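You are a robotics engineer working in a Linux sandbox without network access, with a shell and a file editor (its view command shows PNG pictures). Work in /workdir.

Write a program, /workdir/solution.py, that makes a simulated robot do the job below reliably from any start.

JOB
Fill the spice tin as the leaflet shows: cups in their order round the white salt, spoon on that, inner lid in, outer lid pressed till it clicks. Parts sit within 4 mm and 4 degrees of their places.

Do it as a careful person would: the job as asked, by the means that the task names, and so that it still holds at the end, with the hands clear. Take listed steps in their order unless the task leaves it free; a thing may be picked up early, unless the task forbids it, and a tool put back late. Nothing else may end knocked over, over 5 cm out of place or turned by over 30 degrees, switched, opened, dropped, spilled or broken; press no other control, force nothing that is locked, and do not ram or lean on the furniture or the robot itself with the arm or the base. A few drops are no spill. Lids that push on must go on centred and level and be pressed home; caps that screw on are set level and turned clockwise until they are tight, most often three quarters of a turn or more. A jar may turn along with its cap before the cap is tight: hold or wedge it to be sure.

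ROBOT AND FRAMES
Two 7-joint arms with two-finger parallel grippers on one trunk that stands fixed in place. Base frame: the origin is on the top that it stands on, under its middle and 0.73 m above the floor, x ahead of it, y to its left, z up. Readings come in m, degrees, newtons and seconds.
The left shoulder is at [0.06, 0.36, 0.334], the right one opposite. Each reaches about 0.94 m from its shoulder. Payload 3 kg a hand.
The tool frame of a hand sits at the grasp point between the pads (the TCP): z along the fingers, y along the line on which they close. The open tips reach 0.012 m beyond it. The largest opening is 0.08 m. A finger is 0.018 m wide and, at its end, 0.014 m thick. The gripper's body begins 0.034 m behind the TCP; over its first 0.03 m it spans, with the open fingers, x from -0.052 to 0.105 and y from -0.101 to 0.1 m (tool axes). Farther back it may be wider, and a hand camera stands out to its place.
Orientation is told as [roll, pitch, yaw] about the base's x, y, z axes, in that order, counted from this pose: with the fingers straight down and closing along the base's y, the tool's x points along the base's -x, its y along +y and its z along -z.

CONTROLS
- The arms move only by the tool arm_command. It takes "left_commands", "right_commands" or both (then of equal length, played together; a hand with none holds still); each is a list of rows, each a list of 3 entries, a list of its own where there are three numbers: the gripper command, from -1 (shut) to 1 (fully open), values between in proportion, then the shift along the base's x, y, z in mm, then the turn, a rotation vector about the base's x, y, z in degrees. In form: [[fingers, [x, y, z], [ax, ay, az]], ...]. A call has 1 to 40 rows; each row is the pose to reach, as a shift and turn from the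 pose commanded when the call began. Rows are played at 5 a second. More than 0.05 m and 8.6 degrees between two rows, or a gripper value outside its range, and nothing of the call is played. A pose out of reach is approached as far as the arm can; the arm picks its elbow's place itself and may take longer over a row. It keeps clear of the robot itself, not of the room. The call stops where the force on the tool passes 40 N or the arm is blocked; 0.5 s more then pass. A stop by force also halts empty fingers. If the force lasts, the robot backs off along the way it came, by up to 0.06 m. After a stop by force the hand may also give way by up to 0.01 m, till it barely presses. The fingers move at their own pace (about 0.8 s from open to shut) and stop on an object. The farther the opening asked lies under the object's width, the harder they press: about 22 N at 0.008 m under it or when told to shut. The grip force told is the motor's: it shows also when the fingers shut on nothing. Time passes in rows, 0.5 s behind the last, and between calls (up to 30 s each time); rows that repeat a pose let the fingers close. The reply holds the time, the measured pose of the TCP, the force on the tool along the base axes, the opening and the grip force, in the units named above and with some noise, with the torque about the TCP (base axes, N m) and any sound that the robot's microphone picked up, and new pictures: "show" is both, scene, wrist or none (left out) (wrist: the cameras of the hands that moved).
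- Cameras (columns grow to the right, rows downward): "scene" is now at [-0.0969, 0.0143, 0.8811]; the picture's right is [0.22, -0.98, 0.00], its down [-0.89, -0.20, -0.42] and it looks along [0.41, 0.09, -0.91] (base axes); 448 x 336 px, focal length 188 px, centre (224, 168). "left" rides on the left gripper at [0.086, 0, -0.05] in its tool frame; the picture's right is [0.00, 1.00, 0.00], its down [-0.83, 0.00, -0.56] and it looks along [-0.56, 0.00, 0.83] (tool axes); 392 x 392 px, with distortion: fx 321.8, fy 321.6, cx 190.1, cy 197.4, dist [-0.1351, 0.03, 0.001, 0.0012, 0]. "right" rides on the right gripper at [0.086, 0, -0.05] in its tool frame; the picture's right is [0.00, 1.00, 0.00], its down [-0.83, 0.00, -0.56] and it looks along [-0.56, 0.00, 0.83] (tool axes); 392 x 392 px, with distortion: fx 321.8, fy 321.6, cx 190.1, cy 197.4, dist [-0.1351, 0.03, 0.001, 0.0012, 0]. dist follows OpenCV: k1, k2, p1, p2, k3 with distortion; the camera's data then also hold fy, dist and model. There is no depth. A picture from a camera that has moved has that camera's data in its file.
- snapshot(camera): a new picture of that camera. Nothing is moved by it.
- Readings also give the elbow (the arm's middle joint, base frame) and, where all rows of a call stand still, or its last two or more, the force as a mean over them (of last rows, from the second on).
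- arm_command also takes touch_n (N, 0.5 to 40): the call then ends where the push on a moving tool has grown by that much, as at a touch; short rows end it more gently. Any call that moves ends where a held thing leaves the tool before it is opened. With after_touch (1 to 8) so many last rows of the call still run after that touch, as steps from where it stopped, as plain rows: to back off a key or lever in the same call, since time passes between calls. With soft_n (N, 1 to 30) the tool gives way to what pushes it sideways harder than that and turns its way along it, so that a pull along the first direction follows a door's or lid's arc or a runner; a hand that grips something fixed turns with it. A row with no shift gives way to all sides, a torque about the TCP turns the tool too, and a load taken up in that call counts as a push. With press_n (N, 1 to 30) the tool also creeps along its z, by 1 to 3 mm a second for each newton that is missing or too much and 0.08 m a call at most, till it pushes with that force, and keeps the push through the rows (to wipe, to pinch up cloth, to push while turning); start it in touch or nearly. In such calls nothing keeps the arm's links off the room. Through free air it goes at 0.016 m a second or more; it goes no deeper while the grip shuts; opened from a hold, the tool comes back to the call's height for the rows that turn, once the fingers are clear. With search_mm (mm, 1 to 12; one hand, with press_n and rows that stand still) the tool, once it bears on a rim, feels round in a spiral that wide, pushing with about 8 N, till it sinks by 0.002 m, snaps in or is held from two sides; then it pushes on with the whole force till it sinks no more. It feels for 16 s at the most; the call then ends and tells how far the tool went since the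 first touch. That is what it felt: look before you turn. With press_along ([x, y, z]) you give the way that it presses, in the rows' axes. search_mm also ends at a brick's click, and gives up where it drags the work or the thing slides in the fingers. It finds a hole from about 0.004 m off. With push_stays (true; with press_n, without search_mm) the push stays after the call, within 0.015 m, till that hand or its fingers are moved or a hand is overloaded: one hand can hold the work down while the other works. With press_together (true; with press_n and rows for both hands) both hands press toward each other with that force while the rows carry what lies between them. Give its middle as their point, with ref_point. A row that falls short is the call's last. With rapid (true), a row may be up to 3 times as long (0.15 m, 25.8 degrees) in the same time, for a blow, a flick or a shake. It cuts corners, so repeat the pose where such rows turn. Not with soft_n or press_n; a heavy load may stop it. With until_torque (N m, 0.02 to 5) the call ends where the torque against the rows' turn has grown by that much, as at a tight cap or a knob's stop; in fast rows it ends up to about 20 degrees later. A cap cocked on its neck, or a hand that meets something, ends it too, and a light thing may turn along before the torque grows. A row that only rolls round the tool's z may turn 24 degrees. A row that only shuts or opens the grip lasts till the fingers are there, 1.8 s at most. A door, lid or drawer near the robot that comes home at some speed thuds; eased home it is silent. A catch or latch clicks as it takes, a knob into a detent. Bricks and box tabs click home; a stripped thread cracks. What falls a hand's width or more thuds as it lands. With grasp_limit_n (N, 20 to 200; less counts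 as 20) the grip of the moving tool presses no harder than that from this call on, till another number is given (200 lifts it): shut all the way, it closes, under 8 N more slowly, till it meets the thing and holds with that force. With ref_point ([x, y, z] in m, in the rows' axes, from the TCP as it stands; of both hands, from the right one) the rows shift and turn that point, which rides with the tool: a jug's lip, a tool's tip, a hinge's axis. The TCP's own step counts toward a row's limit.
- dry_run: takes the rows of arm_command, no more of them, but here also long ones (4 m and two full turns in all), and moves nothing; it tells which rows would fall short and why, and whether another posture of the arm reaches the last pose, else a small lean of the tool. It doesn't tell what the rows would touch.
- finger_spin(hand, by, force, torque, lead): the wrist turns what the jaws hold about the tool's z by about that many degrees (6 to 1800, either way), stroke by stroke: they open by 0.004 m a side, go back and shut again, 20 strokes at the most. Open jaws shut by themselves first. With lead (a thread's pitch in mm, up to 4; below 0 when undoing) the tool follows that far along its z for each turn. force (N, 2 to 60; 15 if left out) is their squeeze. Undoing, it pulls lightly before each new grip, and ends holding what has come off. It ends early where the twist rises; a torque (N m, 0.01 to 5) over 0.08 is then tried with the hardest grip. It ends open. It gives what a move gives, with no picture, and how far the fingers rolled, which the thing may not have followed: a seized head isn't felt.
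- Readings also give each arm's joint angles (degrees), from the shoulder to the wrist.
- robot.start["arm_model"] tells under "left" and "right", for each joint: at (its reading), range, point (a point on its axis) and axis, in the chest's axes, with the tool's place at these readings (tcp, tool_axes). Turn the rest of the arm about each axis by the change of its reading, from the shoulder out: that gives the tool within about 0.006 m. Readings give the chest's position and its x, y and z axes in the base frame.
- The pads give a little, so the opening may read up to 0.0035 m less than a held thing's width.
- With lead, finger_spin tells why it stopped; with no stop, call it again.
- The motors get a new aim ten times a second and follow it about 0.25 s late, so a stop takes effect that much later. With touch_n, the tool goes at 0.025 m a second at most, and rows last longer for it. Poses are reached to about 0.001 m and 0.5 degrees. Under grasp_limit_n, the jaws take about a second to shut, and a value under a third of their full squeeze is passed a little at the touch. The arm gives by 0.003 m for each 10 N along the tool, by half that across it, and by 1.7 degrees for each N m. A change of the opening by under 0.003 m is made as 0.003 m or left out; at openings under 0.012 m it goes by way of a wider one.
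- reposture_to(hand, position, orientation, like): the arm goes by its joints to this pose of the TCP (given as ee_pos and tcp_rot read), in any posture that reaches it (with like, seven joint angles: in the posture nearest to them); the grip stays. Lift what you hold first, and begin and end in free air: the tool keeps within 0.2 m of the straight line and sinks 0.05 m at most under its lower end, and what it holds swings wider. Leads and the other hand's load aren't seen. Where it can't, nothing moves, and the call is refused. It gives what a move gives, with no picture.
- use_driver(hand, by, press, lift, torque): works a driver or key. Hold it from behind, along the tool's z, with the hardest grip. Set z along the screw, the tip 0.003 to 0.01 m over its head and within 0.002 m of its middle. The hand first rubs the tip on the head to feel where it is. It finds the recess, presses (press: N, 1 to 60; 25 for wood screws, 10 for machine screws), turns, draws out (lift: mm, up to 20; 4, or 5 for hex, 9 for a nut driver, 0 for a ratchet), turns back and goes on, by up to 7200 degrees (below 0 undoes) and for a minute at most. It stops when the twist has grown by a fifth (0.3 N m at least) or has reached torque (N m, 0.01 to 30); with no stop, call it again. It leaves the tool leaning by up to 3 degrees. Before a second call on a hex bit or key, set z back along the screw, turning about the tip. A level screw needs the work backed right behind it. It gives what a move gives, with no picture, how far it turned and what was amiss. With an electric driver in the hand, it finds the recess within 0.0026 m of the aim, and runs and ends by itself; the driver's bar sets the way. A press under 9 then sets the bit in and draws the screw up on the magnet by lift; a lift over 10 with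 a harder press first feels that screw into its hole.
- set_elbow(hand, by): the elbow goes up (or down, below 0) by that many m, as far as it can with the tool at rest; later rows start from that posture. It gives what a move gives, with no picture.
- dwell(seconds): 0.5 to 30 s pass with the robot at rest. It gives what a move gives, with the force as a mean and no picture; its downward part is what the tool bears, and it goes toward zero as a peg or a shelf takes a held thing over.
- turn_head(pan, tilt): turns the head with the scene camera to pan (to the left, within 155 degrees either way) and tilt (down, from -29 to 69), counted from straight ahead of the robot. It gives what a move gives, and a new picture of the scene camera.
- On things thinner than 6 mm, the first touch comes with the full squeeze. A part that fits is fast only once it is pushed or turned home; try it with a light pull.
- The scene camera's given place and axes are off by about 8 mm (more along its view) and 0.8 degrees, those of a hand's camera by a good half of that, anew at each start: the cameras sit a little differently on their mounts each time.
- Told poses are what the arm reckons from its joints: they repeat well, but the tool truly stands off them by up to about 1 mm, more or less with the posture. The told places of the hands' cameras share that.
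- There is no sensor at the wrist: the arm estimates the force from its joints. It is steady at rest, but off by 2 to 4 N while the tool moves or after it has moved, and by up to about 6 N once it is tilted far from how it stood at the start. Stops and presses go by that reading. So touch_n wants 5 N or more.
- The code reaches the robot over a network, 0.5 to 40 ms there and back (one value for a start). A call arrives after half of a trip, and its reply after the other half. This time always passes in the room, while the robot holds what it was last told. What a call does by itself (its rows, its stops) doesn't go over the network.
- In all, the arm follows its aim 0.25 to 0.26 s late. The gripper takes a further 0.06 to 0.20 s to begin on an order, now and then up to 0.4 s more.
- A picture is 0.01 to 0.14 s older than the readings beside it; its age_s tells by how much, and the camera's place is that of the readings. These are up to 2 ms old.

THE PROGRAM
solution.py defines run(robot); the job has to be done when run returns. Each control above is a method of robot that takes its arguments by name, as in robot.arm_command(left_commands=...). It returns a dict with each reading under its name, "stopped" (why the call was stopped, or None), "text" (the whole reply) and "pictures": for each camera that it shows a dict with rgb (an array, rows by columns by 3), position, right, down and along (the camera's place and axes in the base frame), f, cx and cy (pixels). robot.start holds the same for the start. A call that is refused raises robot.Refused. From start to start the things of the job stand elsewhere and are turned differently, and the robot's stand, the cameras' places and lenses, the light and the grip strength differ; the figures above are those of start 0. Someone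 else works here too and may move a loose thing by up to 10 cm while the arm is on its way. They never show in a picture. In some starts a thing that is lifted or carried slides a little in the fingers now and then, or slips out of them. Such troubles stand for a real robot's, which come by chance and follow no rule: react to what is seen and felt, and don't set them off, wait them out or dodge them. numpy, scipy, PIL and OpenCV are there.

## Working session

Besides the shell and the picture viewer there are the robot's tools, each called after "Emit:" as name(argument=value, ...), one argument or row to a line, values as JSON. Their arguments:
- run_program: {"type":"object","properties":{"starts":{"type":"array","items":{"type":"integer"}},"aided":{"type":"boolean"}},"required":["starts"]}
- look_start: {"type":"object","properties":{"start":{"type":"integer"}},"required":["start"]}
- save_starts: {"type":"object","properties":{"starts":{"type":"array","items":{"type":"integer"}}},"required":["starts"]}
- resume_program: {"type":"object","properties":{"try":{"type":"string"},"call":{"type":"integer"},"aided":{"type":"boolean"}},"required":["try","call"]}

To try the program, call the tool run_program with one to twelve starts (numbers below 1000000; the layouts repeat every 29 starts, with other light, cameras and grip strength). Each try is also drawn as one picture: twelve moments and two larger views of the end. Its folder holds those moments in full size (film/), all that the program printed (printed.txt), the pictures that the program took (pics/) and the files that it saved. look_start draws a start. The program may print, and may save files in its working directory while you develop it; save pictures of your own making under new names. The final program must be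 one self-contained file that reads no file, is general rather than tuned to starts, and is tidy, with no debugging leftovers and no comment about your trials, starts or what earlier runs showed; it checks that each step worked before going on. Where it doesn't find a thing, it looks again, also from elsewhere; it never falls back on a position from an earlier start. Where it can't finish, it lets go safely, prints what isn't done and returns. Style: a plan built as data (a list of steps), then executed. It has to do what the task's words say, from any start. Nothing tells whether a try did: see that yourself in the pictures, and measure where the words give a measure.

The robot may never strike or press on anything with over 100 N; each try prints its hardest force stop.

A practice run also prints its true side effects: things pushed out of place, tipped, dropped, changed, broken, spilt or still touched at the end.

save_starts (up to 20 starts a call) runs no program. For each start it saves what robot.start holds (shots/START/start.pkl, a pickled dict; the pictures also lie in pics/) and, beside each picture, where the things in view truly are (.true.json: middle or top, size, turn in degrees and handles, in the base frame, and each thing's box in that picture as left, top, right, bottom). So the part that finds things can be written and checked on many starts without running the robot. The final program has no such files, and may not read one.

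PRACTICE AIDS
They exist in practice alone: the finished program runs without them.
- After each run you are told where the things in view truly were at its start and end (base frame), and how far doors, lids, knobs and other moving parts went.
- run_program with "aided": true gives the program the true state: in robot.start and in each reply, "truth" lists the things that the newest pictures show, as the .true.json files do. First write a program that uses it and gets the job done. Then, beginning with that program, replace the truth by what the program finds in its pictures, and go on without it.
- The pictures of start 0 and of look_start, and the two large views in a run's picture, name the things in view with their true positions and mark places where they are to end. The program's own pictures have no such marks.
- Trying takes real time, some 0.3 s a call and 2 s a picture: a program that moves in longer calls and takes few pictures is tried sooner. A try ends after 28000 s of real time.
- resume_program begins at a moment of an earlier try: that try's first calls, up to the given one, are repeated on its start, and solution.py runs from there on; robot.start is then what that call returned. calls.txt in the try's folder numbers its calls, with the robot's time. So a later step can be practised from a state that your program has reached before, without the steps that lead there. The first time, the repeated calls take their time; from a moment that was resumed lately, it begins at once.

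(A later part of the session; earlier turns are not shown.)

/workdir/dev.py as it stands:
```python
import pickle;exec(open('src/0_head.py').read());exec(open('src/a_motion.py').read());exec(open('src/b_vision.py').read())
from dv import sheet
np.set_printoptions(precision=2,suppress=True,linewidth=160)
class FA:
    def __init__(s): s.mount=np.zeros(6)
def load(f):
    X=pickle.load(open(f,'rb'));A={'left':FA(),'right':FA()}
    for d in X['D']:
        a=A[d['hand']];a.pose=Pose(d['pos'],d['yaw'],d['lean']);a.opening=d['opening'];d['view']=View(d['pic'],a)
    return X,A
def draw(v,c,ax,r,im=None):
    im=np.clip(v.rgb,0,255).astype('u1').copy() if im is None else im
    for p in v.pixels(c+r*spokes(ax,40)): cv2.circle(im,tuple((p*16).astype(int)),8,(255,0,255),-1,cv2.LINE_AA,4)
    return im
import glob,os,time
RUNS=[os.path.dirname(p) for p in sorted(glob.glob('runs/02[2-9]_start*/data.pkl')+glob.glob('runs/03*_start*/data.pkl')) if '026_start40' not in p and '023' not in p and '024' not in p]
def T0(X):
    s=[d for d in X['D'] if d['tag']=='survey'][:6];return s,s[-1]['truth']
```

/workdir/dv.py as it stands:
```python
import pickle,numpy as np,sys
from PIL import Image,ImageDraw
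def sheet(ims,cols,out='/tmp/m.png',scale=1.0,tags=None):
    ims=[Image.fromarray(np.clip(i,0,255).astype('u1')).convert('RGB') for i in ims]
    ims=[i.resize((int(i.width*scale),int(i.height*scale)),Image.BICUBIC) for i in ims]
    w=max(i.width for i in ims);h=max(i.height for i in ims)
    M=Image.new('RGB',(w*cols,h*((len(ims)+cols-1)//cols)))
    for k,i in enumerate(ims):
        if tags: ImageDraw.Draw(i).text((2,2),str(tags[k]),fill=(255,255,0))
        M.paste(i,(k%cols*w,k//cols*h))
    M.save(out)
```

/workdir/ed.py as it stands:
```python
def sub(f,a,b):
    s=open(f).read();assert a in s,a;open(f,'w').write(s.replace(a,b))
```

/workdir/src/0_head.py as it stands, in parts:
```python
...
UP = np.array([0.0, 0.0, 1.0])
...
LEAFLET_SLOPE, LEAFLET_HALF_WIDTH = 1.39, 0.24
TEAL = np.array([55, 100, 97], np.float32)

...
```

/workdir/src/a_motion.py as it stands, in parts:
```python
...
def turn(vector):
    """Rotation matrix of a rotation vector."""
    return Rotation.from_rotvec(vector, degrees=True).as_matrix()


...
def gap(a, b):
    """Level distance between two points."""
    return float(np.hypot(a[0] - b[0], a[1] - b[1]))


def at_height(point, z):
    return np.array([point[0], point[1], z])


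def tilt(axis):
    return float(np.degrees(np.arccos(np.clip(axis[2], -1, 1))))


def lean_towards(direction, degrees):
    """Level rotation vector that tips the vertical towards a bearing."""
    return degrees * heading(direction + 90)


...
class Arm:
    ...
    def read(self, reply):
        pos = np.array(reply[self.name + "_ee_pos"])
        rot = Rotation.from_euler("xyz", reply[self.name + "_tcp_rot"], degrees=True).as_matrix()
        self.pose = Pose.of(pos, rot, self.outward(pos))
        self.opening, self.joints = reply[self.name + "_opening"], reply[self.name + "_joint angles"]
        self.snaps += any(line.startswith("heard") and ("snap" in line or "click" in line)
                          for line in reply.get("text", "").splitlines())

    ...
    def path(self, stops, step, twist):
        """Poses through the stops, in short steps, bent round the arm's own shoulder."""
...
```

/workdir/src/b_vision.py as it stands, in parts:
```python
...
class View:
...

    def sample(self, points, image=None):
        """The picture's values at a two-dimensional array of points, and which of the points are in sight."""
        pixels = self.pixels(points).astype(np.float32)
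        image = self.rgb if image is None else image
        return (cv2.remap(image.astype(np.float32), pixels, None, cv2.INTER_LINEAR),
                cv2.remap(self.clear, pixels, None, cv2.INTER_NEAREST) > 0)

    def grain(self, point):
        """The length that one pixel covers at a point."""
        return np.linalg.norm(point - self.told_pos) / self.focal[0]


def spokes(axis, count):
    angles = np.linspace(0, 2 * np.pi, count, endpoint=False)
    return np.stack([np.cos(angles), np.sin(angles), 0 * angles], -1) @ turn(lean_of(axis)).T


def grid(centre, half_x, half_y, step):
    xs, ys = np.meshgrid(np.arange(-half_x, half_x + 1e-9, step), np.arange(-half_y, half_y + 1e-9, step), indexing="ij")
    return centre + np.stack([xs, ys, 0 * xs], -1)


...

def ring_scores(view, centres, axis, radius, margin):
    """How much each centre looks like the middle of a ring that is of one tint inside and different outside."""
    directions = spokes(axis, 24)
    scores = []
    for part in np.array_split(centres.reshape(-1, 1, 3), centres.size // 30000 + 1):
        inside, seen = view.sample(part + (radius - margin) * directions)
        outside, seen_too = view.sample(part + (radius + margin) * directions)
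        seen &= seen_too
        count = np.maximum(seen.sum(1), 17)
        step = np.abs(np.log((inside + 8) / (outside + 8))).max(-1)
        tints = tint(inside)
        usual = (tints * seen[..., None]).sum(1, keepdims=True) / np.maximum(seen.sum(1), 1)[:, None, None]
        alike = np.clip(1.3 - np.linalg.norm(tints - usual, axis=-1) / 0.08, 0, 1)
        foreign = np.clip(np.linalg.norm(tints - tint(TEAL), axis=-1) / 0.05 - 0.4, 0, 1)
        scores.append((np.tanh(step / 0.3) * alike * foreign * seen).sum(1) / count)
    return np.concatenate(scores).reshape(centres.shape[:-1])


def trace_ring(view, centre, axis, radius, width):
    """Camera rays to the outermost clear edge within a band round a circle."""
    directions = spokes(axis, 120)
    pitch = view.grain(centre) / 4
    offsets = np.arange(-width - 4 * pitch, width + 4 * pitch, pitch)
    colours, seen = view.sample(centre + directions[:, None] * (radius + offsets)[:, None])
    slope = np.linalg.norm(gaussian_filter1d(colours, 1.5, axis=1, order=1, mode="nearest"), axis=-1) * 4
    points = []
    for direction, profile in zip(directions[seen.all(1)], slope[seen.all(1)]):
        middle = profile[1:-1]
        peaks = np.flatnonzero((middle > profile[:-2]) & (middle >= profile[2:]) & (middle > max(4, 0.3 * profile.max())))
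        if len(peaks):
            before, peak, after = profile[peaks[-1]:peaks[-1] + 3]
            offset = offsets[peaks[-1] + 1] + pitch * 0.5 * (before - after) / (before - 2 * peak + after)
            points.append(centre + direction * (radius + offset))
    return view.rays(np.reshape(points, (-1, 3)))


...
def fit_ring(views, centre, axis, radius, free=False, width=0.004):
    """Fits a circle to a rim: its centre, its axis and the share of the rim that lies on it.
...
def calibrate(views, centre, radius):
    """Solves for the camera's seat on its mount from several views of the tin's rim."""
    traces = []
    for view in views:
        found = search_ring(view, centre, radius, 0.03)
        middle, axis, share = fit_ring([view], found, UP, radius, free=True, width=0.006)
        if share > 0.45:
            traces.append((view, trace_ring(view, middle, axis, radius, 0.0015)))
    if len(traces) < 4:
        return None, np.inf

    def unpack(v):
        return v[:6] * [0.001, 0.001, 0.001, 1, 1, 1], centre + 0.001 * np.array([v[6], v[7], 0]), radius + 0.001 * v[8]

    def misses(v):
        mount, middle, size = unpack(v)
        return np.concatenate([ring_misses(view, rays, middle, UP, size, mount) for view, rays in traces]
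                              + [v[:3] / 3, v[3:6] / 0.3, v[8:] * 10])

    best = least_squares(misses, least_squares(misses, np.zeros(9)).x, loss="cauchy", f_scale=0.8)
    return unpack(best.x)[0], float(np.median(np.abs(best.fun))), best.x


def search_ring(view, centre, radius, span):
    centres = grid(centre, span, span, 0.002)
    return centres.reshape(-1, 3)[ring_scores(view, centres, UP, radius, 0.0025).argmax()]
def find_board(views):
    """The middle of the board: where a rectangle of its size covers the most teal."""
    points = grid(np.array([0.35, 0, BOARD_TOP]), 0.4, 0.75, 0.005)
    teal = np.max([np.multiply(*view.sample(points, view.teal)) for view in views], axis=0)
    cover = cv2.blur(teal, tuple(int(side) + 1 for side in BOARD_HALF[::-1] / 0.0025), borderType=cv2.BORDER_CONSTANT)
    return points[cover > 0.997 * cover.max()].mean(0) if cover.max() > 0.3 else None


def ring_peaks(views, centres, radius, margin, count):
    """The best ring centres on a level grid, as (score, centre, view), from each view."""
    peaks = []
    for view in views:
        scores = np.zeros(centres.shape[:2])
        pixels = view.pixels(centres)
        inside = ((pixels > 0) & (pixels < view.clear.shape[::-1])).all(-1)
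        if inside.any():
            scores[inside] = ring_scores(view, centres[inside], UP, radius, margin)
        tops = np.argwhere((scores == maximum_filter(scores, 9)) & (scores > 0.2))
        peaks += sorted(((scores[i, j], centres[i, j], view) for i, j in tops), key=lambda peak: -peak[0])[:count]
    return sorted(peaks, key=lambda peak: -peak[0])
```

View /tmp/m.png

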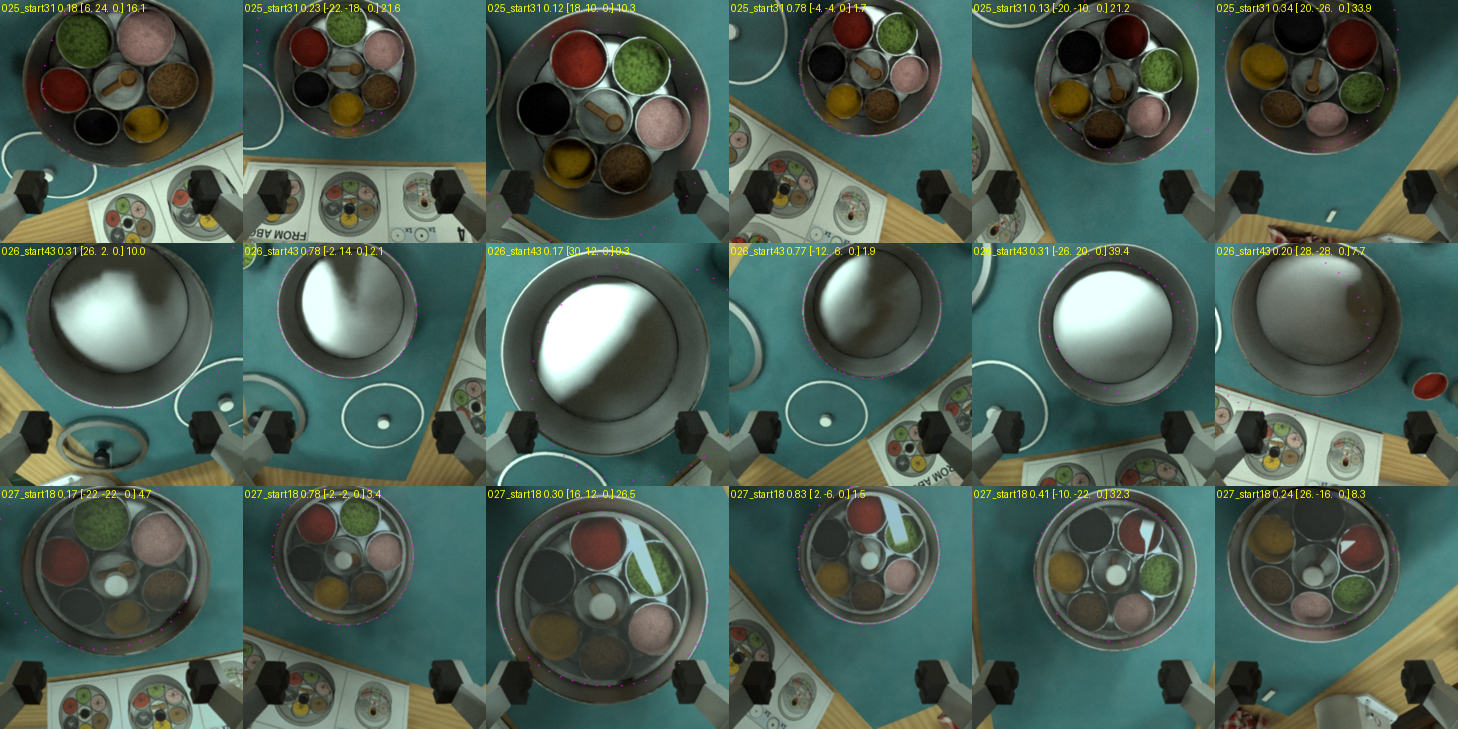

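```bash
cd /workdir && cat > v3.py <<'E'
from dev import *
np.set_printoptions(precision=0)
for r in RUNS[::2]+['runs/026_start43']:
    X,A=load(r+'/data.pkl');o=''
    for h in A:
        te=[];fi=[]
        for d in X['D']:
            if d['hand']!=h or d['tag'] not in('survey','calib'): continue
            v=d['view'];rgb=d['pic']['rgb'].astype(float)
            if v.teal.mean()>.02: te.append(np.median(rgb[v.teal],0))
            c=np.vstack([rgb[375:,:25].reshape(-1,3),rgb[375:,-25:].reshape(-1,3)]);c=c[c.max(1)<250]
            if len(c): fi.append(np.median(c,0))
        if te:
            te=np.array(te);fi=np.array(fi);tt=100*te/te[:,1:2];ff=100*fi/fi[:,1:2]
            o+=f" {h[0]} teal {np.median(te,0)} r/g {tt[:,0].min():.0f}-{tt[:,0].max():.0f} b/g {tt[:,2].min():.0f}-{tt[:,2].max():.0f} fing {np.median(ff,0)[::2]}±{ff.std(0)[::2]}"
    print(r[5:],o)
E
python3 v3.py
```

```text
022_start16  l teal [ 66. 102.  98.] r/g 63-68 b/g 95-97 fing [105.  88.]±[3. 3.] r teal [ 85. 132. 124.] r/g 63-66 b/g 93-95 fing [109.  82.]±[2. 2.]
022_start8  l teal [58. 86. 82.] r/g 66-68 b/g 95-97 fing [108.  88.]±[3. 3.]
025_start31  l teal [49. 78. 81.] r/g 61-65 b/g 101-104 fing [104.  92.]±[7. 7.] r teal [54. 87. 89.] r/g 62-64 b/g 102-104 fing [105.  91.]±[9. 2.]
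025_start33  l teal [56. 84. 82.] r/g 64-70 b/g 96-98 fing [109.  89.]±[2. 3.] r teal [ 73. 107. 101.] r/g 67-70 b/g 94-95 fing [114.  83.]±[5. 2.]
025_start35  l teal [51. 86. 87.] r/g 57-61 b/g 100-101 fing [96. 93.]±[2. 3.]
025_start37  l teal [ 69. 106. 106.] r/g 64-67 b/g 100-101 fing [106.  93.]±[3. 3.]
025_start39  l teal [58. 82. 80.] r/g 68-73 b/g 96-98 fing [114.  88.]±[4. 3.] r teal [ 76. 118. 122.] r/g 62-66 b/g 102-103 fing [108.  90.]±[3. 2.]
026_start42  l teal [56. 86. 87.] r/g 61-66 b/g 100-101 fing [107.  91.]±[12.  6.]
026_start44  l teal [62. 92. 91.] r/g 65-68 b/g 98-99 fing [108.  88.]±[2. 3.]
026_start49  l teal [54. 80. 78.] r/g 65-69 b/g 96-98 fing [106.  88.]±[3. 3.] r teal [ 72. 108. 107.] r/g 64-68 b/g 98-99 fing [108.  87.]±[1. 2.]
027_start1  l teal [58. 88. 82.] r/g 64-69 b/g 93-95 fing [112.  81.]±[7. 5.] r teal [ 80. 122. 114.] r/g 62-67 b/g 94-95 fing [108.  83.]±[1. 2.]
027_start18  l teal [65. 92. 84.] r/g 67-72 b/g 90-92 fing [113.  82.]±[5. 5.] r teal [ 82. 118. 108.] r/g 69-71 b/g 90-92 fing [118.  80.]±[2. 2.]
027_start40  l teal [ 66. 102. 102.] r/g 63-67 b/g 100-101 fing [103.  93.]±[2. 2.]
027_start44  l teal [62. 92. 91.] r/g 65-68 b/g 98-99 fing [108.  88.]±[2. 3.]
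026_start43  l teal [58. 89. 90.] r/g 64-68 b/g 100-101 fing [105.  86.]±[3. 3.]
```

```bash
cd /workdir && python3 - <<'E'
from ed import sub
sub('src/0_head.py','[55, 100, 97]','[65, 100, 98]')
f='src/b_vision.py'
s=open(f).read()
a=s.index('def ring_scores');b=s.index('def trace_ring')
s=s[:a]+'''def match(views, centres, outline, slack):
    """How well the edges in the views follow a closed outline, set at each of the centres: 1 at best."""
    flat = centres.reshape(-1, 3)
    total, count = np.zeros((2, len(flat)))
    for view in views:
        field = view.edges(slack / view.grain(flat.mean(0)))
        near = np.flatnonzero((np.abs(view.pixels(flat) - view.middle) < 1.1 * view.middle).all(-1))
        for part in np.array_split(near, len(near) // 8000 + 1) if len(near) else []:
            pixels = view.pixels(flat[part, None] + outline)
            edge, seen = view.read(pixels, field)
            along = (np.roll(pixels, 1, 1) - np.roll(pixels, -1, 1)) @ [1, 1j]
            total[part] -= ((edge @ [1, 1j] * along.conj() / (along + 1e-9)).real * seen).sum(1)
            count[part] += seen.sum(1)
    return (total / np.maximum(count, 0.7 * len(outline))).reshape(centres.shape[:-1])


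def peaks(scores, centres, least):
    """The centres that score better than their neighbours on a grid, as (score, centre), the best first."""
    tops = (scores == maximum_filter(scores, 9)) & (scores > least)
    return sorted(zip(scores[tops], centres[tops]), key=lambda peak: -peak[0])


'''+s[b:]
a=s.index('def ring_peaks');s=s[:a]
s=s.replace('''    centres = grid(centre, span, span, 0.002)
    return centres.reshape(-1, 3)[ring_scores(view, centres, UP, radius, 0.0025).argmax()]''','''    centres = grid(centre, span, span, 0.002).reshape(-1, 3)
    return centres[match([view], centres, radius * spokes(UP, 48), 0.0015).argmax()]''')
a=s.index('    def sample');b=s.index('    def grain')
s=s[:a]+'''    def read(self, pixels, image):
        """An image's values at a two-dimensional array of pixels, and which of these are in sight."""
        pixels = pixels.astype(np.float32)
        return (cv2.remap(image.astype(np.float32), pixels, None, cv2.INTER_LINEAR),
                cv2.remap(self.clear, pixels, None, cv2.INTER_NEAREST) > 0)

    def sample(self, points):
        return self.read(self.pixels(points), self.rgb)

    def edges(self, blur):
        """At each pixel, how clear an edge is near, as a vector at twice the angle of its normal."""
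        slope = np.tensordot([1j, 1], np.gradient(np.log(self.rgb + 12), axis=(0, 1)), 1)
        doubled = (slope * slope).sum(-1)
        parts = cv2.GaussianBlur(np.dstack([doubled.real, doubled.imag, (np.abs(slope) ** 2).sum(-1)]), (0, 0), blur)
        return parts[..., :2] / (parts[..., 2:] + EPS)

'''+s[b:]
s=s.replace('view.sample(points, view.teal)','view.read(view.pixels(points), view.teal)')
open(f,'w').write(s)
E
echo "EPS=0.004" >> dev.py
cat > v1.py <<'E'
from dev import *
from multiprocessing import Pool
def one(r):
    X,A=load(r+'/data.pkl');S,T=T0(X);t=time.time()
    b2=find_board([d['view'] for d in S])
    tt=np.array(T['spice tin']['centre'])
    G=grid(at_height(b2,0.081),0.2,0.24,0.003)
    P=peaks(match([d['view'] for d in S],G,0.087*spokes(UP,48),0.002),G,0.1)
    good=[p[0] for p in P if gap(p[1],tt)<0.012];bad=[p[0] for p in P if gap(p[1],tt)>0.03]
    out=f"{r[5:]:12s} tin {np.array(good)*100} bad {np.array(bad[:1])*100} {(P[0][1]-tt)[:2]*1000}"
    M={}
    for h in A:
        V=[d['view'] for d in X['D'] if d['tag']=='calib' and d['hand']==h]
        if V:
            c=calibrate(V,P[0][1],0.087);M[h]=c[0]
            sh=[fit_ring([v],search_ring(v,P[0][1],0.087,0.03),UP,0.087,free=True,width=0.006)[2] for v in V]
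            out+=f" {h[0]} {min(sh):.2f} {c[1]:.2f}"+(f" {(P[0][1]-tt)[:2]*1000+c[2][6:8]}" if c[0] is not None else '')
    pickle.dump(M,open(r+'/mount.pkl','wb'))
    return out+f" {time.time()-t:.1f}s"
np.set_printoptions(precision=1)
for o in Pool(2).imap(one,RUNS): print(o,flush=True)
E
OMP_NUM_THREADS=1 python3 v1.py
```

```text
022_start16  tin [91.8] bad [36.8] [-1.  1.] l 0.65 0.53 [-0.4 -0. ] r 0.69 0.46 [-0.5  0.5] 1.7s
022_start6   tin [86.2] bad [34.] [1.5 0.4] l 0.73 0.49 [1.5 0. ] 1.0s
022_start8   tin [78.9] bad [41.4] [-1.  -0.5] l 0.51 0.53 [1.1 0.3] 1.0s
025_start29  tin [91.6] bad [42.5] [ 4.  -2.5] l 0.73 0.49 [1.  0.5] 1.0s
025_start31  tin [84.7] bad [44.4] [2.5 3. ] l 0.69 0.48 [ 0.7 -0. ] r 0.21 0.36 [ 0.7 -0.3] 1.8s
025_start32  tin [76.] bad [46.3] [-3.5  4. ] l 0.63 0.61 [ 0.4 -0.4] 0.9s
025_start33  tin [86.9] bad [32.2] [ 0.5 -1.5] l 0.45 0.43 [0.6 0. ] r 0.72 0.60 [-0.2 -0.4] 1.7s
025_start34  tin [81.] bad [42.5] [9.7 4.7] l 0.71 0.48 [1.  0.2] 1.0s
025_start35  tin [90.5] bad [36.7] [ 1.5 -0.5] l 0.65 0.51 [1.7 1.6] 0.9s
025_start36  tin [81.] bad [30.5] [-1.5 -5.5] l 0.67 0.45 [0.9 0.2] r 0.71 0.43 [ 0.2 -1. ] 1.5s
025_start37  tin [89.6] bad [43.8] [-1.  0.] l 0.72 0.42 [1.4 0.2] 0.9s
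025_start38  tin [85.1] bad [48.6] [-2.5  2. ] l 0.64 0.48 [ 0.4 -0.4] 0.9s
025_start39  tin [93.4] bad [44.5] [ 1.5 -0.5] l 0.69 0.49 [1.6 0.2] r 0.66 0.46 [ 0.9 -1.5] 1.6s
026_start41  tin [91.2] bad [45.6] [-0.5  3. ] l 0.68 0.47 [0.3 0.5] 1.0s
026_start42  tin [88.5] bad [46.7] [-0.5 -5.5] l 0.68 0.38 [0.2 0.3] 1.0s
026_start43  tin [73.6] bad [44.] [-4.  4.] l 0.30 inf 1.1s
026_start44  tin [84.5] bad [41.1] [2.5 3. ] l 0.72 0.51 [0.8 0.1] 1.0s
026_start46  tin [93.] bad [45.] [3.  0.5] l 0.74 0.35 [ 0.9 -0.5] 0.9s
026_start49  tin [91.] bad [46.5] [3. 2.] l 0.73 0.56 [-0.1  1.2] r 0.72 0.40 [-1.4 -0.6] 1.6s
026_start66  tin [87.7] bad [42.4] [1.5 0. ] l 0.72 0.52 [1.6 0.7] 0.9s
027_start1   tin [80.4] bad [45.6] [-3.5  7.5] l 0.63 0.47 [-0.1  1.3] r 0.77 0.33 [1.4 0.2] 1.6s
027_start16  tin [91.4] bad [36.4] [-1.3 -0.5] l 0.64 0.63 [-0.6 -0. ] r 0.68 0.40 [-0.4 -0.2] 1.7s
027_start18  tin [85.6] bad [43.5] [-2.5 -1.5] l 0.69 0.49 [0.4 0. ] r 0.28 0.34 [-0.6 -2. ] 1.8s
027_start19  tin [69.8] bad [43.4] [-3.  0.] l 0.47 0.51 [0.9 1.1] r 0.68 0.60 [ 0.4 -1.3] 1.7s
027_start40  tin [89.2] bad [41.7] [2.3 1.7] l 0.67 0.50 [ 0.7 -0.3] 1.0s
027_start41  tin [90.9] bad [45.9] [-0.5  3. ] l 0.68 0.47 [0.3 0.7] r 0.72 0.40 [ 0.3 -1. ] 1.6s
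027_start44  tin [84.8] bad [40.8] [2.5 3. ] l 0.72 0.53 [0.6 0.1] 1.1s
027_start46  tin [92.6] bad [44.7] [3.  0.5] l 0.72 0.37 [ 1.1 -0.5] r 0.68 0.48 [ 0.3 -1.2] 1.6s
```

```bash
cd /workdir && python3 - <<'E'
from ed import sub
sub('src/b_vision.py','''    centres = grid(centre, span, span, 0.002).reshape(-1, 3)
''','''    centres = (grid(centre, span, span, 0.002).reshape(-1, 1, 3) + np.arange(-0.012, 0.013, 0.003)[:, None] * UP).reshape(-1, 3)
''')
sub('src/b_vision.py','search_ring(view, centre, radius, 0.03)','search_ring(view, centre, radius, 0.022)')
sub('src/b_vision.py','free=True, width=0.006','free=True')
sub('v1.py','0.087,0.03),UP,0.087,free=True,width=0.006','0.087,0.022),UP,0.087,free=True')
sub('v1.py',"c[2][6:8]}\"","c[2][6:8]} {c[2][:6]}\"")
sub('v1.py',"tin {np.array(good)*100} bad {np.array(bad[:1])*100} {(P[0][1]-tt)[:2]*1000}","")
E
OMP_NUM_THREADS=1 python3 v1.py
```

```text
022_start16   l 0.67 0.52 [-0.4 -0. ] [ 0.4 -1.4  1.1 -0.5  0.1 -0.5] r 0.68 0.45 [-0.5  0.5] [-1.8  1.6 -3.4 -0.3  0.7 -0.5] 2.0s
022_start6    l 0.77 0.48 [1.5 0. ] [ 1.4 -0.6 -7.3 -0.1  0.   0. ] 1.1s
022_start8    l 0.52 0.54 [1.1 0.3] [ 3.6  2.   7.5 -0.3  0.2 -0.2] 1.1s
025_start29   l 0.71 0.48 [1.  0.5] [-1.9 -4.3  1.6 -0.2  0.5 -0.1] 1.1s
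025_start31   l 0.70 0.47 [ 0.7 -0. ] [-5.   2.  -1.1 -0.1  0.3 -0.3] r 0.76 0.39 [ 0.7 -0. ] [-1.6  3.4 -8.1 -0.6  0.4 -0.6] 2.0s
025_start32   l 0.66 0.61 [ 0.4 -0.4] [-3.4  4.5 -2.5 -0.4  0.6 -0.9] 1.1s
025_start33   l 0.50 0.50 [ 0.8 -0.1] [ 2.8 -1.6 10.8  0.1  0.2 -0.4] r 0.73 0.60 [-0.2 -0.4] [-0.8 -3.2 -1.1 -0.5  0.1 -0.8] 2.0s
025_start34   l 0.72 0.49 [1.  0.2] [-3.3 -7.6  5.   0.1  0.4  0.9] 1.1s
025_start35   l 0.67 0.52 [1.7 1.6] [ 1.7 -2.9  0.6 -0.2  0.2 -0.1] 1.2s
025_start36   l 0.67 0.45 [0.9 0.2] [ 4.4 -4.4 -3.  -0.4  0.6 -0.3] r 0.72 0.42 [ 0.2 -1. ] [-1.5  0.9  3.  -0.2  0.3 -1. ] 2.0s
025_start37   l 0.71 0.43 [1.4 0.2] [ 1.2 -0.8  0.6 -0.5  0.4 -0.5] 1.2s
025_start38   l 0.67 0.49 [ 0.4 -0.4] [-2.   2.9 -1.4 -0.5  0.8 -0.4] 1.1s
025_start39   l 0.68 0.51 [1.7 0.2] [-3.   1.2  2.3  0.3  0.9 -0.2] r 0.66 0.45 [ 0.9 -1.5] [ 0.5  0.5 -3.7 -0.2  0.5 -0.8] 1.9s
026_start41   l 0.65 0.47 [0.3 0.6] [-4.2 -0.9  1.7 -0.4  0.7 -0.2] 1.2s
026_start42   l 0.68 0.38 [0.3 0.3] [ 5.6 -1.3 -2.7 -0.2  0.3  0.1] 1.1s
026_start43   l 0.72 0.51 [-1.4  0.4] [ -3.9   4.1 -12.9  -0.7   0.6  -0.3] 1.1s
026_start44   l 0.73 0.52 [0.7 0.1] [-2.  -2.7 -6.7 -0.3  0.  -0.3] 1.1s
026_start46   l 0.75 0.35 [ 0.9 -0.5] [-0.6 -0.5  1.   0.1 -0.  -0.6] 1.0s
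026_start49   l 0.72 0.56 [-0.2  1.1] [-4.4 -1.   1.  -0.1  0.9 -0.7] r 0.70 0.37 [-1.3 -0.6] [-1.9  1.3 -4.5 -0.1  0.4 -0.6] 1.8s
026_start66   l 0.72 0.53 [1.6 0.7] [-1.  -3.8  0.  -0.5  0.4  0.1] 1.1s
027_start1    l 0.64 0.48 [-0.1  1.2] [-5.3  6.2  0.  -0.1  0.5 -0.7] r 0.76 0.33 [1.4 0.2] [-2.2 -2.9 -6.6 -0.5  0.8 -0.2] 1.9s
027_start16   l 0.65 0.63 [-0.5  0.1] [ 0.8 -1.1  1.  -0.4 -0.  -0.2] r 0.68 0.41 [-0.4 -0.2] [-0.8  2.5 -4.4 -0.1  0.4 -0.4] 1.9s
027_start18   l 0.69 0.49 [0.4 0. ] [-0.1  1.8 -2.6  0.1  1.  -0. ] r 0.72 0.54 [-0.3 -1.7] [-0.4  2.3 -8.  -0.1  0.4  0. ] 2.0s
027_start19   l 0.71 0.53 [0.8 1.2] [ 2.5  2.5 -4.1 -0.3  0.6 -0.1] r 0.67 0.60 [ 0.3 -1.3] [-3.1  1.2  2.6  0.2  0.5 -0.7] 2.0s
027_start40   l 0.63 0.50 [ 0.7 -0.3] [ 0.8 -1.5  6.3 -0.2 -0.1 -0. ] 1.1s
027_start41   l 0.67 0.45 [0.3 0.7] [-4.4 -0.7  1.5 -0.3  0.8 -0.3] r 0.72 0.41 [ 0.3 -0.9] [-3.3 -3.2 -7.3 -0.3  0.6 -0.8] 2.0s
027_start44   l 0.74 0.53 [0.6 0.2] [-2.6 -3.3 -7.7 -0.5  0.1 -0.1] 1.1s
027_start46   l 0.72 0.38 [ 1.1 -0.5] [-1.6 -1.5  1.5 -0.2  0.2 -0.7] r 0.66 0.47 [ 0.3 -1.2] [ 2.9 -3.1  5.5 -0.5 -0.2  0.1] 1.8s
```

```bash
cd /workdir && python3 - <<'E'
from ed import sub
sub('src/b_vision.py','np.arange(-0.012, 0.013, 0.003)','np.arange(-0.018, 0.019, 0.003)')
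sub('dev.py',"    return X,A\n","""    m=os.path.dirname(f)+'/mount.pkl'
    if os.path.exists(m) and CAL:
        for h,v in pickle.load(open(m,'rb')).items(): A[h].mount=v
    return X,A
""")
sub('dev.py','EPS=0.004','EPS=0.004;CAL=True')
sub('v1.py','def one','import dev;dev.CAL=False\ndef one')
E
cat > v4.py <<'E'
from dev import *
from multiprocessing import Pool
def one(r):
    X,A=load(r+'/data.pkl');S,T=T0(X);t=time.time();V=[d['view'] for d in S]
    b=find_board(V)
    G=grid(at_height(b,0),0.27,0.49,0.0025)
    sc=np.max([match(V,G+z*UP,0.0269*spokes(UP,24),0.0015) for z in (0.047,0.038)],axis=0)
    P=peaks(sc,G,0.1)
    C=[t_ for n,t_ in T.items() if n.endswith('cup')]
    good=[(max([p[0] for p in P if gap(p[1],c['centre'])<0.016]+[0]),c['tilt']) for c in C]
    bad=[p for p in P if min(gap(p[1],c['centre']) for c in C)>0.035]
    return f"{r[5:]:12s} {' '.join(f'{100*g:.0f}'+('t' if t_>3 else '') for g,t_ in good)} bad {[(round(100*p[0]),(p[1]-b)[:2].round(2).tolist()) for p in bad[:2]]} n>.3 {sum(p[0]>.3 for p in P)} {time.time()-t:.1f}s"
for o in Pool(2).imap(one,RUNS): print(o,flush=True)
E
OMP_NUM_THREADS=1 python3 v4.py
```

```text
022_start16  90 0t 93 91 88 57t 88 bad [(65, [0.23, -0.1]), (50, [-0.07, -0.37])] n>.3 32 0.9s
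022_start6   84 91 91 90 80 93 87 bad [(67, [0.23, -0.12]), (53, [0.27, -0.13])] n>.3 36 0.9s
022_start8   72t 42t 90 95 87 88 94 bad [(67, [0.22, -0.1]), (48, [0.2, 0.36])] n>.3 39 0.8s
025_start29  88 93 95 92 88 87 94 bad [(69, [0.22, -0.12]), (59, [0.2, 0.07])] n>.3 40 0.8s
025_start31  79 94 95 93 86 92 89 bad [(68, [0.23, -0.12]), (50, [0.22, 0.02])] n>.3 31 0.9s
025_start32  84 93 86 91 50t 90 83 bad [(71, [0.22, -0.12]), (51, [0.26, -0.14])] n>.3 38 0.9s
025_start33  90 92 90 90 40t 91 94 bad [(68, [0.22, -0.12]), (54, [0.26, -0.13])] n>.3 42 0.8s
025_start34  70t 41t 94 91 91 90 88 bad [(67, [0.22, -0.12]), (54, [0.26, -0.14])] n>.3 36 0.8s
025_start35  82 93 92 90 83 93 82 bad [(66, [0.23, -0.12]), (54, [0.22, 0.08])] n>.3 34 0.9s
025_start36  77 94 93 95 92 89 93 bad [(65, [0.22, -0.12]), (56, [0.21, 0.09])] n>.3 42 0.9s
025_start37  76t 45t 93 95 87 86 94 bad [(69, [0.22, -0.1]), (52, [0.22, 0.03])] n>.3 38 0.9s
025_start38  85 84 95 95 85 91 94 bad [(67, [0.23, -0.14]), (54, [0.27, -0.15])] n>.3 34 0.9s
025_start39  91 94 94 92 88 65t 43t bad [(71, [0.23, -0.09]), (50, [-0.11, -0.33])] n>.3 32 0.9s
026_start41  89 93 94 94 93 62t 90 bad [(68, [0.22, -0.12]), (53, [0.27, -0.14])] n>.3 42 0.9s
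026_start42  79 44t 92 95 93 88 96 bad [(68, [0.22, -0.13]), (57, [0.27, -0.18])] n>.3 43 0.9s
026_start43  85 66t 87 94 91 91 87 bad [(65, [0.23, -0.1]), (56, [0.23, 0.03])] n>.3 30 0.9s
026_start44  74 36t 94 94 83 84 69t bad [(62, [0.22, -0.13]), (53, [0.27, -0.15])] n>.3 32 0.9s
026_start46  47t 94 91 95 90 91 92 bad [(67, [0.23, -0.13]), (56, [0.27, -0.15])] n>.3 43 0.9s
026_start49  37t 38t 72t 93 90 70 93 bad [(64, [0.22, -0.12]), (53, [0.27, -0.14])] n>.3 35 0.9s
026_start66  71t 42t 88 93 85 84 92 bad [(68, [0.22, -0.1]), (49, [0.2, 0.36])] n>.3 41 0.9s
027_start1   76 42t 90 95 92 93 87 bad [(69, [0.22, -0.12]), (53, [0.2, 0.29])] n>.3 39 0.9s
027_start16  90 39t 93 93 88 55t 87 bad [(66, [0.23, -0.1]), (53, [0.23, 0.03])] n>.3 36 0.9s
027_start18  87 88 92 92 84 89 85 bad [(66, [0.23, -0.1]), (50, [0.27, -0.11])] n>.3 35 0.9s
027_start19  90 89 94 94 86 92 90 bad [(65, [0.22, -0.14]), (55, [0.27, -0.15])] n>.3 37 0.9s
027_start40  91 84 92 90 87 80 84 bad [(60, [0.22, -0.14]), (60, [0.21, 0.07])] n>.3 39 0.9s
027_start41  90 92 95 94 92 65t 89 bad [(69, [0.22, -0.12]), (55, [0.21, 0.07])] n>.3 40 0.9s
027_start44  76 37t 95 94 81 84 70t bad [(64, [0.23, -0.13]), (54, [0.27, -0.15])] n>.3 31 0.9s
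027_start46  46t 93 89 95 89 92 91 bad [(67, [0.23, -0.13]), (57, [0.27, -0.15])] n>.3 44 0.9s
```

```bash
cd /workdir && cat > v4.py <<'E'
from dev import *
from multiprocessing import Pool
def one(r):
    X,A=load(r+'/data.pkl');S,T=T0(X);t=time.time();V=[d['view'] for d in S]
    b=find_board(V)
    G=grid(at_height(b,0)-[0.035,0,0],0.235,0.49,0.0025)
    H=[(UP,0.0483),(UP,0.0365)]+[(turn(lean_towards(k,22))@UP,0.043) for k in range(0,360,45)]
    al=np.array([match(V,G+z*UP,0.0269*spokes(ax,24),0.0012) for ax,z in H]);sc=al.max(0)
    P=peaks(sc,G,0.45)
    C=[t_ for n,t_ in T.items() if n.endswith('cup')]
    F=[]
    for s,c in P[:16]:
        i,j=np.argwhere((G==c).all(-1))[0];ax,z=H[al[:,i,j].argmax()]
        VV=[v for v in V if v.sample((c+z*UP+0.0269*spokes(ax,24))[None])[1].mean()>0.6]
        f=fit_ring(VV,c+z*UP,ax,0.0269,free=True) if VV else (c,ax,0)
        F.append((s,*f,len(VV)))
    o=''
    for c in C:
        f=[f for f in F if gap(f[1],c['centre'])<0.016]
        if not f: o+=' MISS';continue
        s,p,ax,sh,n=f[0];e=(p-ax*(0.019-0.0017)-c['centre'])*1000
        if c['tilt']>3 or s<.75 or tilt(ax)>4 or abs(e).max()>2 or sh<.6: o+=f" [{100*s:.0f} {100*sh:.0f} n{n} t{c['tilt']}/{tilt(ax):.0f} {e.round(0)}]"
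    bad=[f for f in F if min(gap(f[1],c['centre']) for c in C)>0.035]
    return f"{r[5:]:12s} {o} bad {[(round(100*p[0]),round(100*p[3])) for p in bad[:3]]} {time.time()-t:.1f}s"
for o in Pool(2).imap(one,RUNS): print(o,flush=True)
E
OMP_NUM_THREADS=1 python3 v4.py
```

```text
022_start16   [70 81 n3 t25/24 [-2.  0. -3.]] [87 76 n3 t0/1 [-2. -2. -8.]] [60 96 n1 t19/18 [-1.  1.  3.]] [87 86 n1 t0/10 [-6.  1.  7.]] bad [(59, 89), (53, 90), (52, 68)] 4.6s
022_start6    [90 82 n3 t0/4 [ 2. -0. -2.]] [89 87 n3 t0/2 [ 0.  0. -3.]] [79 57 n2 t0/5 [-0.  1. -0.]] bad [(46, 83)] 4.4s
022_start8    [77 83 n1 t16/14 [  6.   3. -14.]] [74 79 n3 t22/22 [ 1.  0. -0.]] [90 76 n2 t0/6 [-1.  2. -1.]] bad [(52, 0), (52, 0), (52, 0)] 4.1s
025_start29   [88 80 n2 t0/6 [-0.  1.  1.]] [86 77 n3 t0/2 [-0. -1. -5.]] bad [(60, 0), (57, 0), (53, 0)] 4.2s
025_start31   [93 99 n1 t0/2 [-1.  0.  4.]] [87 73 n2 t0/7 [-2.  1. -2.]] bad [(49, 0), (49, 67), (48, 78)] 4.5s
025_start32   [85 72 n2 t0/4 [1. 3. 7.]] [93 78 n3 t0/1 [ 2.  2. -1.]] [83 62 n4 t0/5 [ 1.  3. -2.]] [91 85 n2 t0/2 [2. 3. 1.]] [68 68 n2 t27/26 [2. 2. 3.]] [91 84 n3 t0/2 [1. 3. 1.]] [84 63 n1 t0/6 [-3.  1.  6.]] bad [(52, 0), (48, 64), (48, 0)] 4.2s
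025_start33   [89 59 n1 t0/2 [-4.  1.  7.]] [88 59 n2 t0/22 [-8. -5. 37.]] [74 78 n3 t23/22 [ 1. -0.  1.]] [91 87 n2 t0/1 [1. 1. 2.]] bad [(58, 78), (58, 0), (54, 71)] 4.3s
025_start34   [79 81 n1 t21/24 [-1. -1.  1.]] [71 80 n3 t24/23 [-1.  2. -4.]] [92 91 n3 t0/7 [-1. -0. -3.]] [91 78 n2 t0/2 [0. 0. 3.]] [91 92 n1 t0/6 [-2. -0.  4.]] [88 0 n0 t0/22 [ 11.  -4. -47.]] bad [(53, 0), (52, 0), (49, 0)] 4.0s
025_start35   [93 85 n3 t0/4 [ 3.  2. -2.]] [89 88 n3 t0/2 [ 2.  2. -1.]] [83 0 n0 t0/0 [  2.   2. -48.]] [80 89 n3 t0/3 [ 3.  2. -1.]] bad [(47, 72), (45, 58), (45, 63)] 4.3s
025_start36   [82 57 n1 t0/10 [-3. -1.  3.]] bad [(56, 93), (55, 0), (53, 0)] 4.2s
025_start37   [82 85 n1 t16/16 [  6.   2. -12.]] [80 76 n3 t22/21 [ 0.  1. -2.]] [91 82 n2 t0/5 [-0.  1. -0.]] bad [(54, 0), (52, 0), (52, 0)] 4.1s
025_start38   [79 59 n3 t0/1 [ 1.  1. -2.]] [95 89 n3 t0/4 [ 2.  1. -0.]] bad [(50, 65), (49, 62), (48, 70)] 4.3s
025_start39   [92 91 n2 t0/2 [1. 3. 1.]] [94 89 n2 t0/1 [2. 2. 0.]] [92 91 n1 t0/1 [2. 2. 1.]] [88 0 n0 t0/0 [  7.   2. -48.]] [67 97 n1 t19/20 [2. 1. 2.]] [82 76 n4 t22/23 [ 1.  1. -2.]] bad [(60, 91), (60, 88), (55, 54)] 4.3s
026_start41   [89 82 n1 t0/4 [ 2.  3. -8.]] [93 97 n2 t0/1 [-0.  2.  0.]] [94 84 n3 t0/1 [0. 2. 1.]] [92 89 n3 t0/3 [-1.  3.  1.]] [68 92 n1 t20/20 [-0.  2.  2.]] [86 87 n3 t0/2 [ 0.  3. -1.]] bad [] 4.2s
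026_start42   [80 77 n3 t22/22 [-0.  0. -1.]] [91 100 n1 t0/2 [-1.  2.  4.]] [89 90 n1 t0/3 [-2.  1.  4.]] bad [(54, 0), (53, 0), (51, 0)] 4.5s
026_start43   [76 78 n1 t22/27 [ 4. -0.  4.]] [85 75 n4 t0/5 [-0.  1.  1.]] [94 83 n4 t0/2 [-1.  0.  2.]] [90 81 n3 t0/5 [2. 1. 2.]] [91 98 n3 t0/1 [-1.  0.  2.]] [87 80 n3 t0/3 [1. 2. 1.]] bad [(51, 0), (47, 0), (45, 79)] 4.6s
026_start44   [75 68 n3 t0/2 [ 1. -1. -1.]] [71 74 n3 t24/24 [ 0. -1. -3.]] [94 91 n3 t0/6 [ 2. -1. -1.]] [82 67 n3 t0/2 [ 1.  1. -3.]] [82 81 n1 t20/17 [  4.   2. -14.]] bad [(47, 66), (47, 66)] 5.4s
026_start46   [74 82 n4 t23/24 [ 0. -1.  1.]] [91 89 n3 t0/3 [ 3. -0.  1.]] bad [(48, 62), (47, 47), (46, 72)] 5.0s
026_start49   [64 81 n3 t26/26 [0. 2. 1.]] [75 74 n3 t22/21 [-1.  2. -1.]] [84 82 n1 t23/15 [  3.   4. -21.]] [94 81 n4 t0/1 [0. 2. 1.]] [89 100 n2 t0/2 [0. 3. 1.]] [72 67 n2 t0/2 [-1.  2.  2.]] [93 85 n2 t0/5 [ 2.  1. -1.]] bad [(50, 62), (50, 84), (49, 72)] 5.2s
026_start66   [83 89 n1 t16/15 [  7.   3. -13.]] [77 79 n3 t22/22 [ 1.  1. -2.]] [86 68 n2 t0/3 [ 5.  3. -7.]] [85 76 n3 t0/3 [ 3.  1. -1.]] [91 96 n3 t0/1 [2. 2. 0.]] bad [(56, 0), (55, 0), (53, 0)] 5.6s
027_start1    [77 68 n3 t21/21 [-1.  2. -3.]] [90 80 n2 t0/6 [-2.  5. -2.]] [95 84 n3 t0/2 [-0.  4.  1.]] [92 70 n3 t0/1 [-0.  3.  0.]] [93 90 n3 t0/2 [-1.  4.  1.]] [85 64 n3 t0/1 [-0.  3. -2.]] bad [(54, 0), (50, 66), (50, 0)] 5.3s
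027_start16   [71 79 n3 t25/24 [-3.  1. -2.]] [60 97 n1 t19/19 [-2. -0.  5.]] [85 85 n1 t0/2 [-3. -1.  6.]] bad [(60, 97), (57, 68), (52, 97)] 6.3s
027_start18   [88 84 n2 t0/3 [-1.  2.  2.]] [87 68 n3 t0/2 [-3. -1. -7.]] [82 56 n2 t0/3 [-1.  1.  0.]] [85 57 n4 t0/1 [2. 2. 2.]] bad [(48, 62), (45, 67)] 5.4s
027_start19   [91 94 n2 t0/1 [ 1.  3. -0.]] [87 78 n3 t0/4 [ 3.  2. -1.]] [94 78 n3 t0/2 [1. 2. 1.]] [85 66 n4 t0/5 [ 4.  1. -0.]] [91 78 n3 t0/1 [-2. -2. -8.]] [91 90 n2 t0/7 [-2.  4. -0.]] bad [(53, 60), (47, 49), (46, 42)] 5.6s
027_start40   [84 65 n2 t0/3 [ 0.  3. -2.]] [93 78 n2 t0/2 [ 1.  2. -0.]] [87 71 n3 t0/3 [-0. -3. -7.]] [83 74 n3 t0/4 [ 2. -0. -1.]] bad [(52, 0), (51, 0), (50, 0)] 5.0s
027_start41   [91 88 n1 t0/6 [-1.  3. -3.]] [92 97 n2 t0/1 [-1.  3.  0.]] [94 86 n3 t0/2 [-0.  2.  1.]] [92 87 n3 t0/3 [-1.  3.  2.]] [72 91 n1 t20/19 [-2.  3.  3.]] [86 68 n3 t0/2 [-1.  3. -2.]] bad [(48, 78), (46, 0), (45, 0)] 5.4s
027_start44   [71 72 n3 t24/24 [ 0.  0. -2.]] [84 78 n2 t0/1 [1. 0. 2.]] [83 78 n1 t20/9 [  4.   4. -15.]] bad [(48, 65), (46, 85), (46, 68)] 5.3s
027_start46   [72 75 n4 t23/25 [ 1. -0. -0.]] [91 76 n3 t0/5 [ 3.  1. -0.]] bad [(47, 55), (47, 52), (46, 66)] 5.3s
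```

```bash
cd /workdir && python3 - <<'E'
from dev import *
ims=[];tags=[]
for r in ['027_start41']:
    X,A=load(f'runs/{r}/data.pkl')
    for d in X['D']:
        if d['name'] in('inner lid','outer lid'): ims.append(d['view'].rgb);tags.append(f"{d['n']} {d['tag']} {d['name']}")
X,A=load(f'runs/027_start19/data.pkl')
for d in X['D']:
    if d['name'] in('outer lid',): ims.append(d['view'].rgb);tags.append(f"{d['n']} {d['tag']} {d['name']}")
sheet(ims,5,scale=0.75,tags=tags)
E
```

```text
(no output)
```

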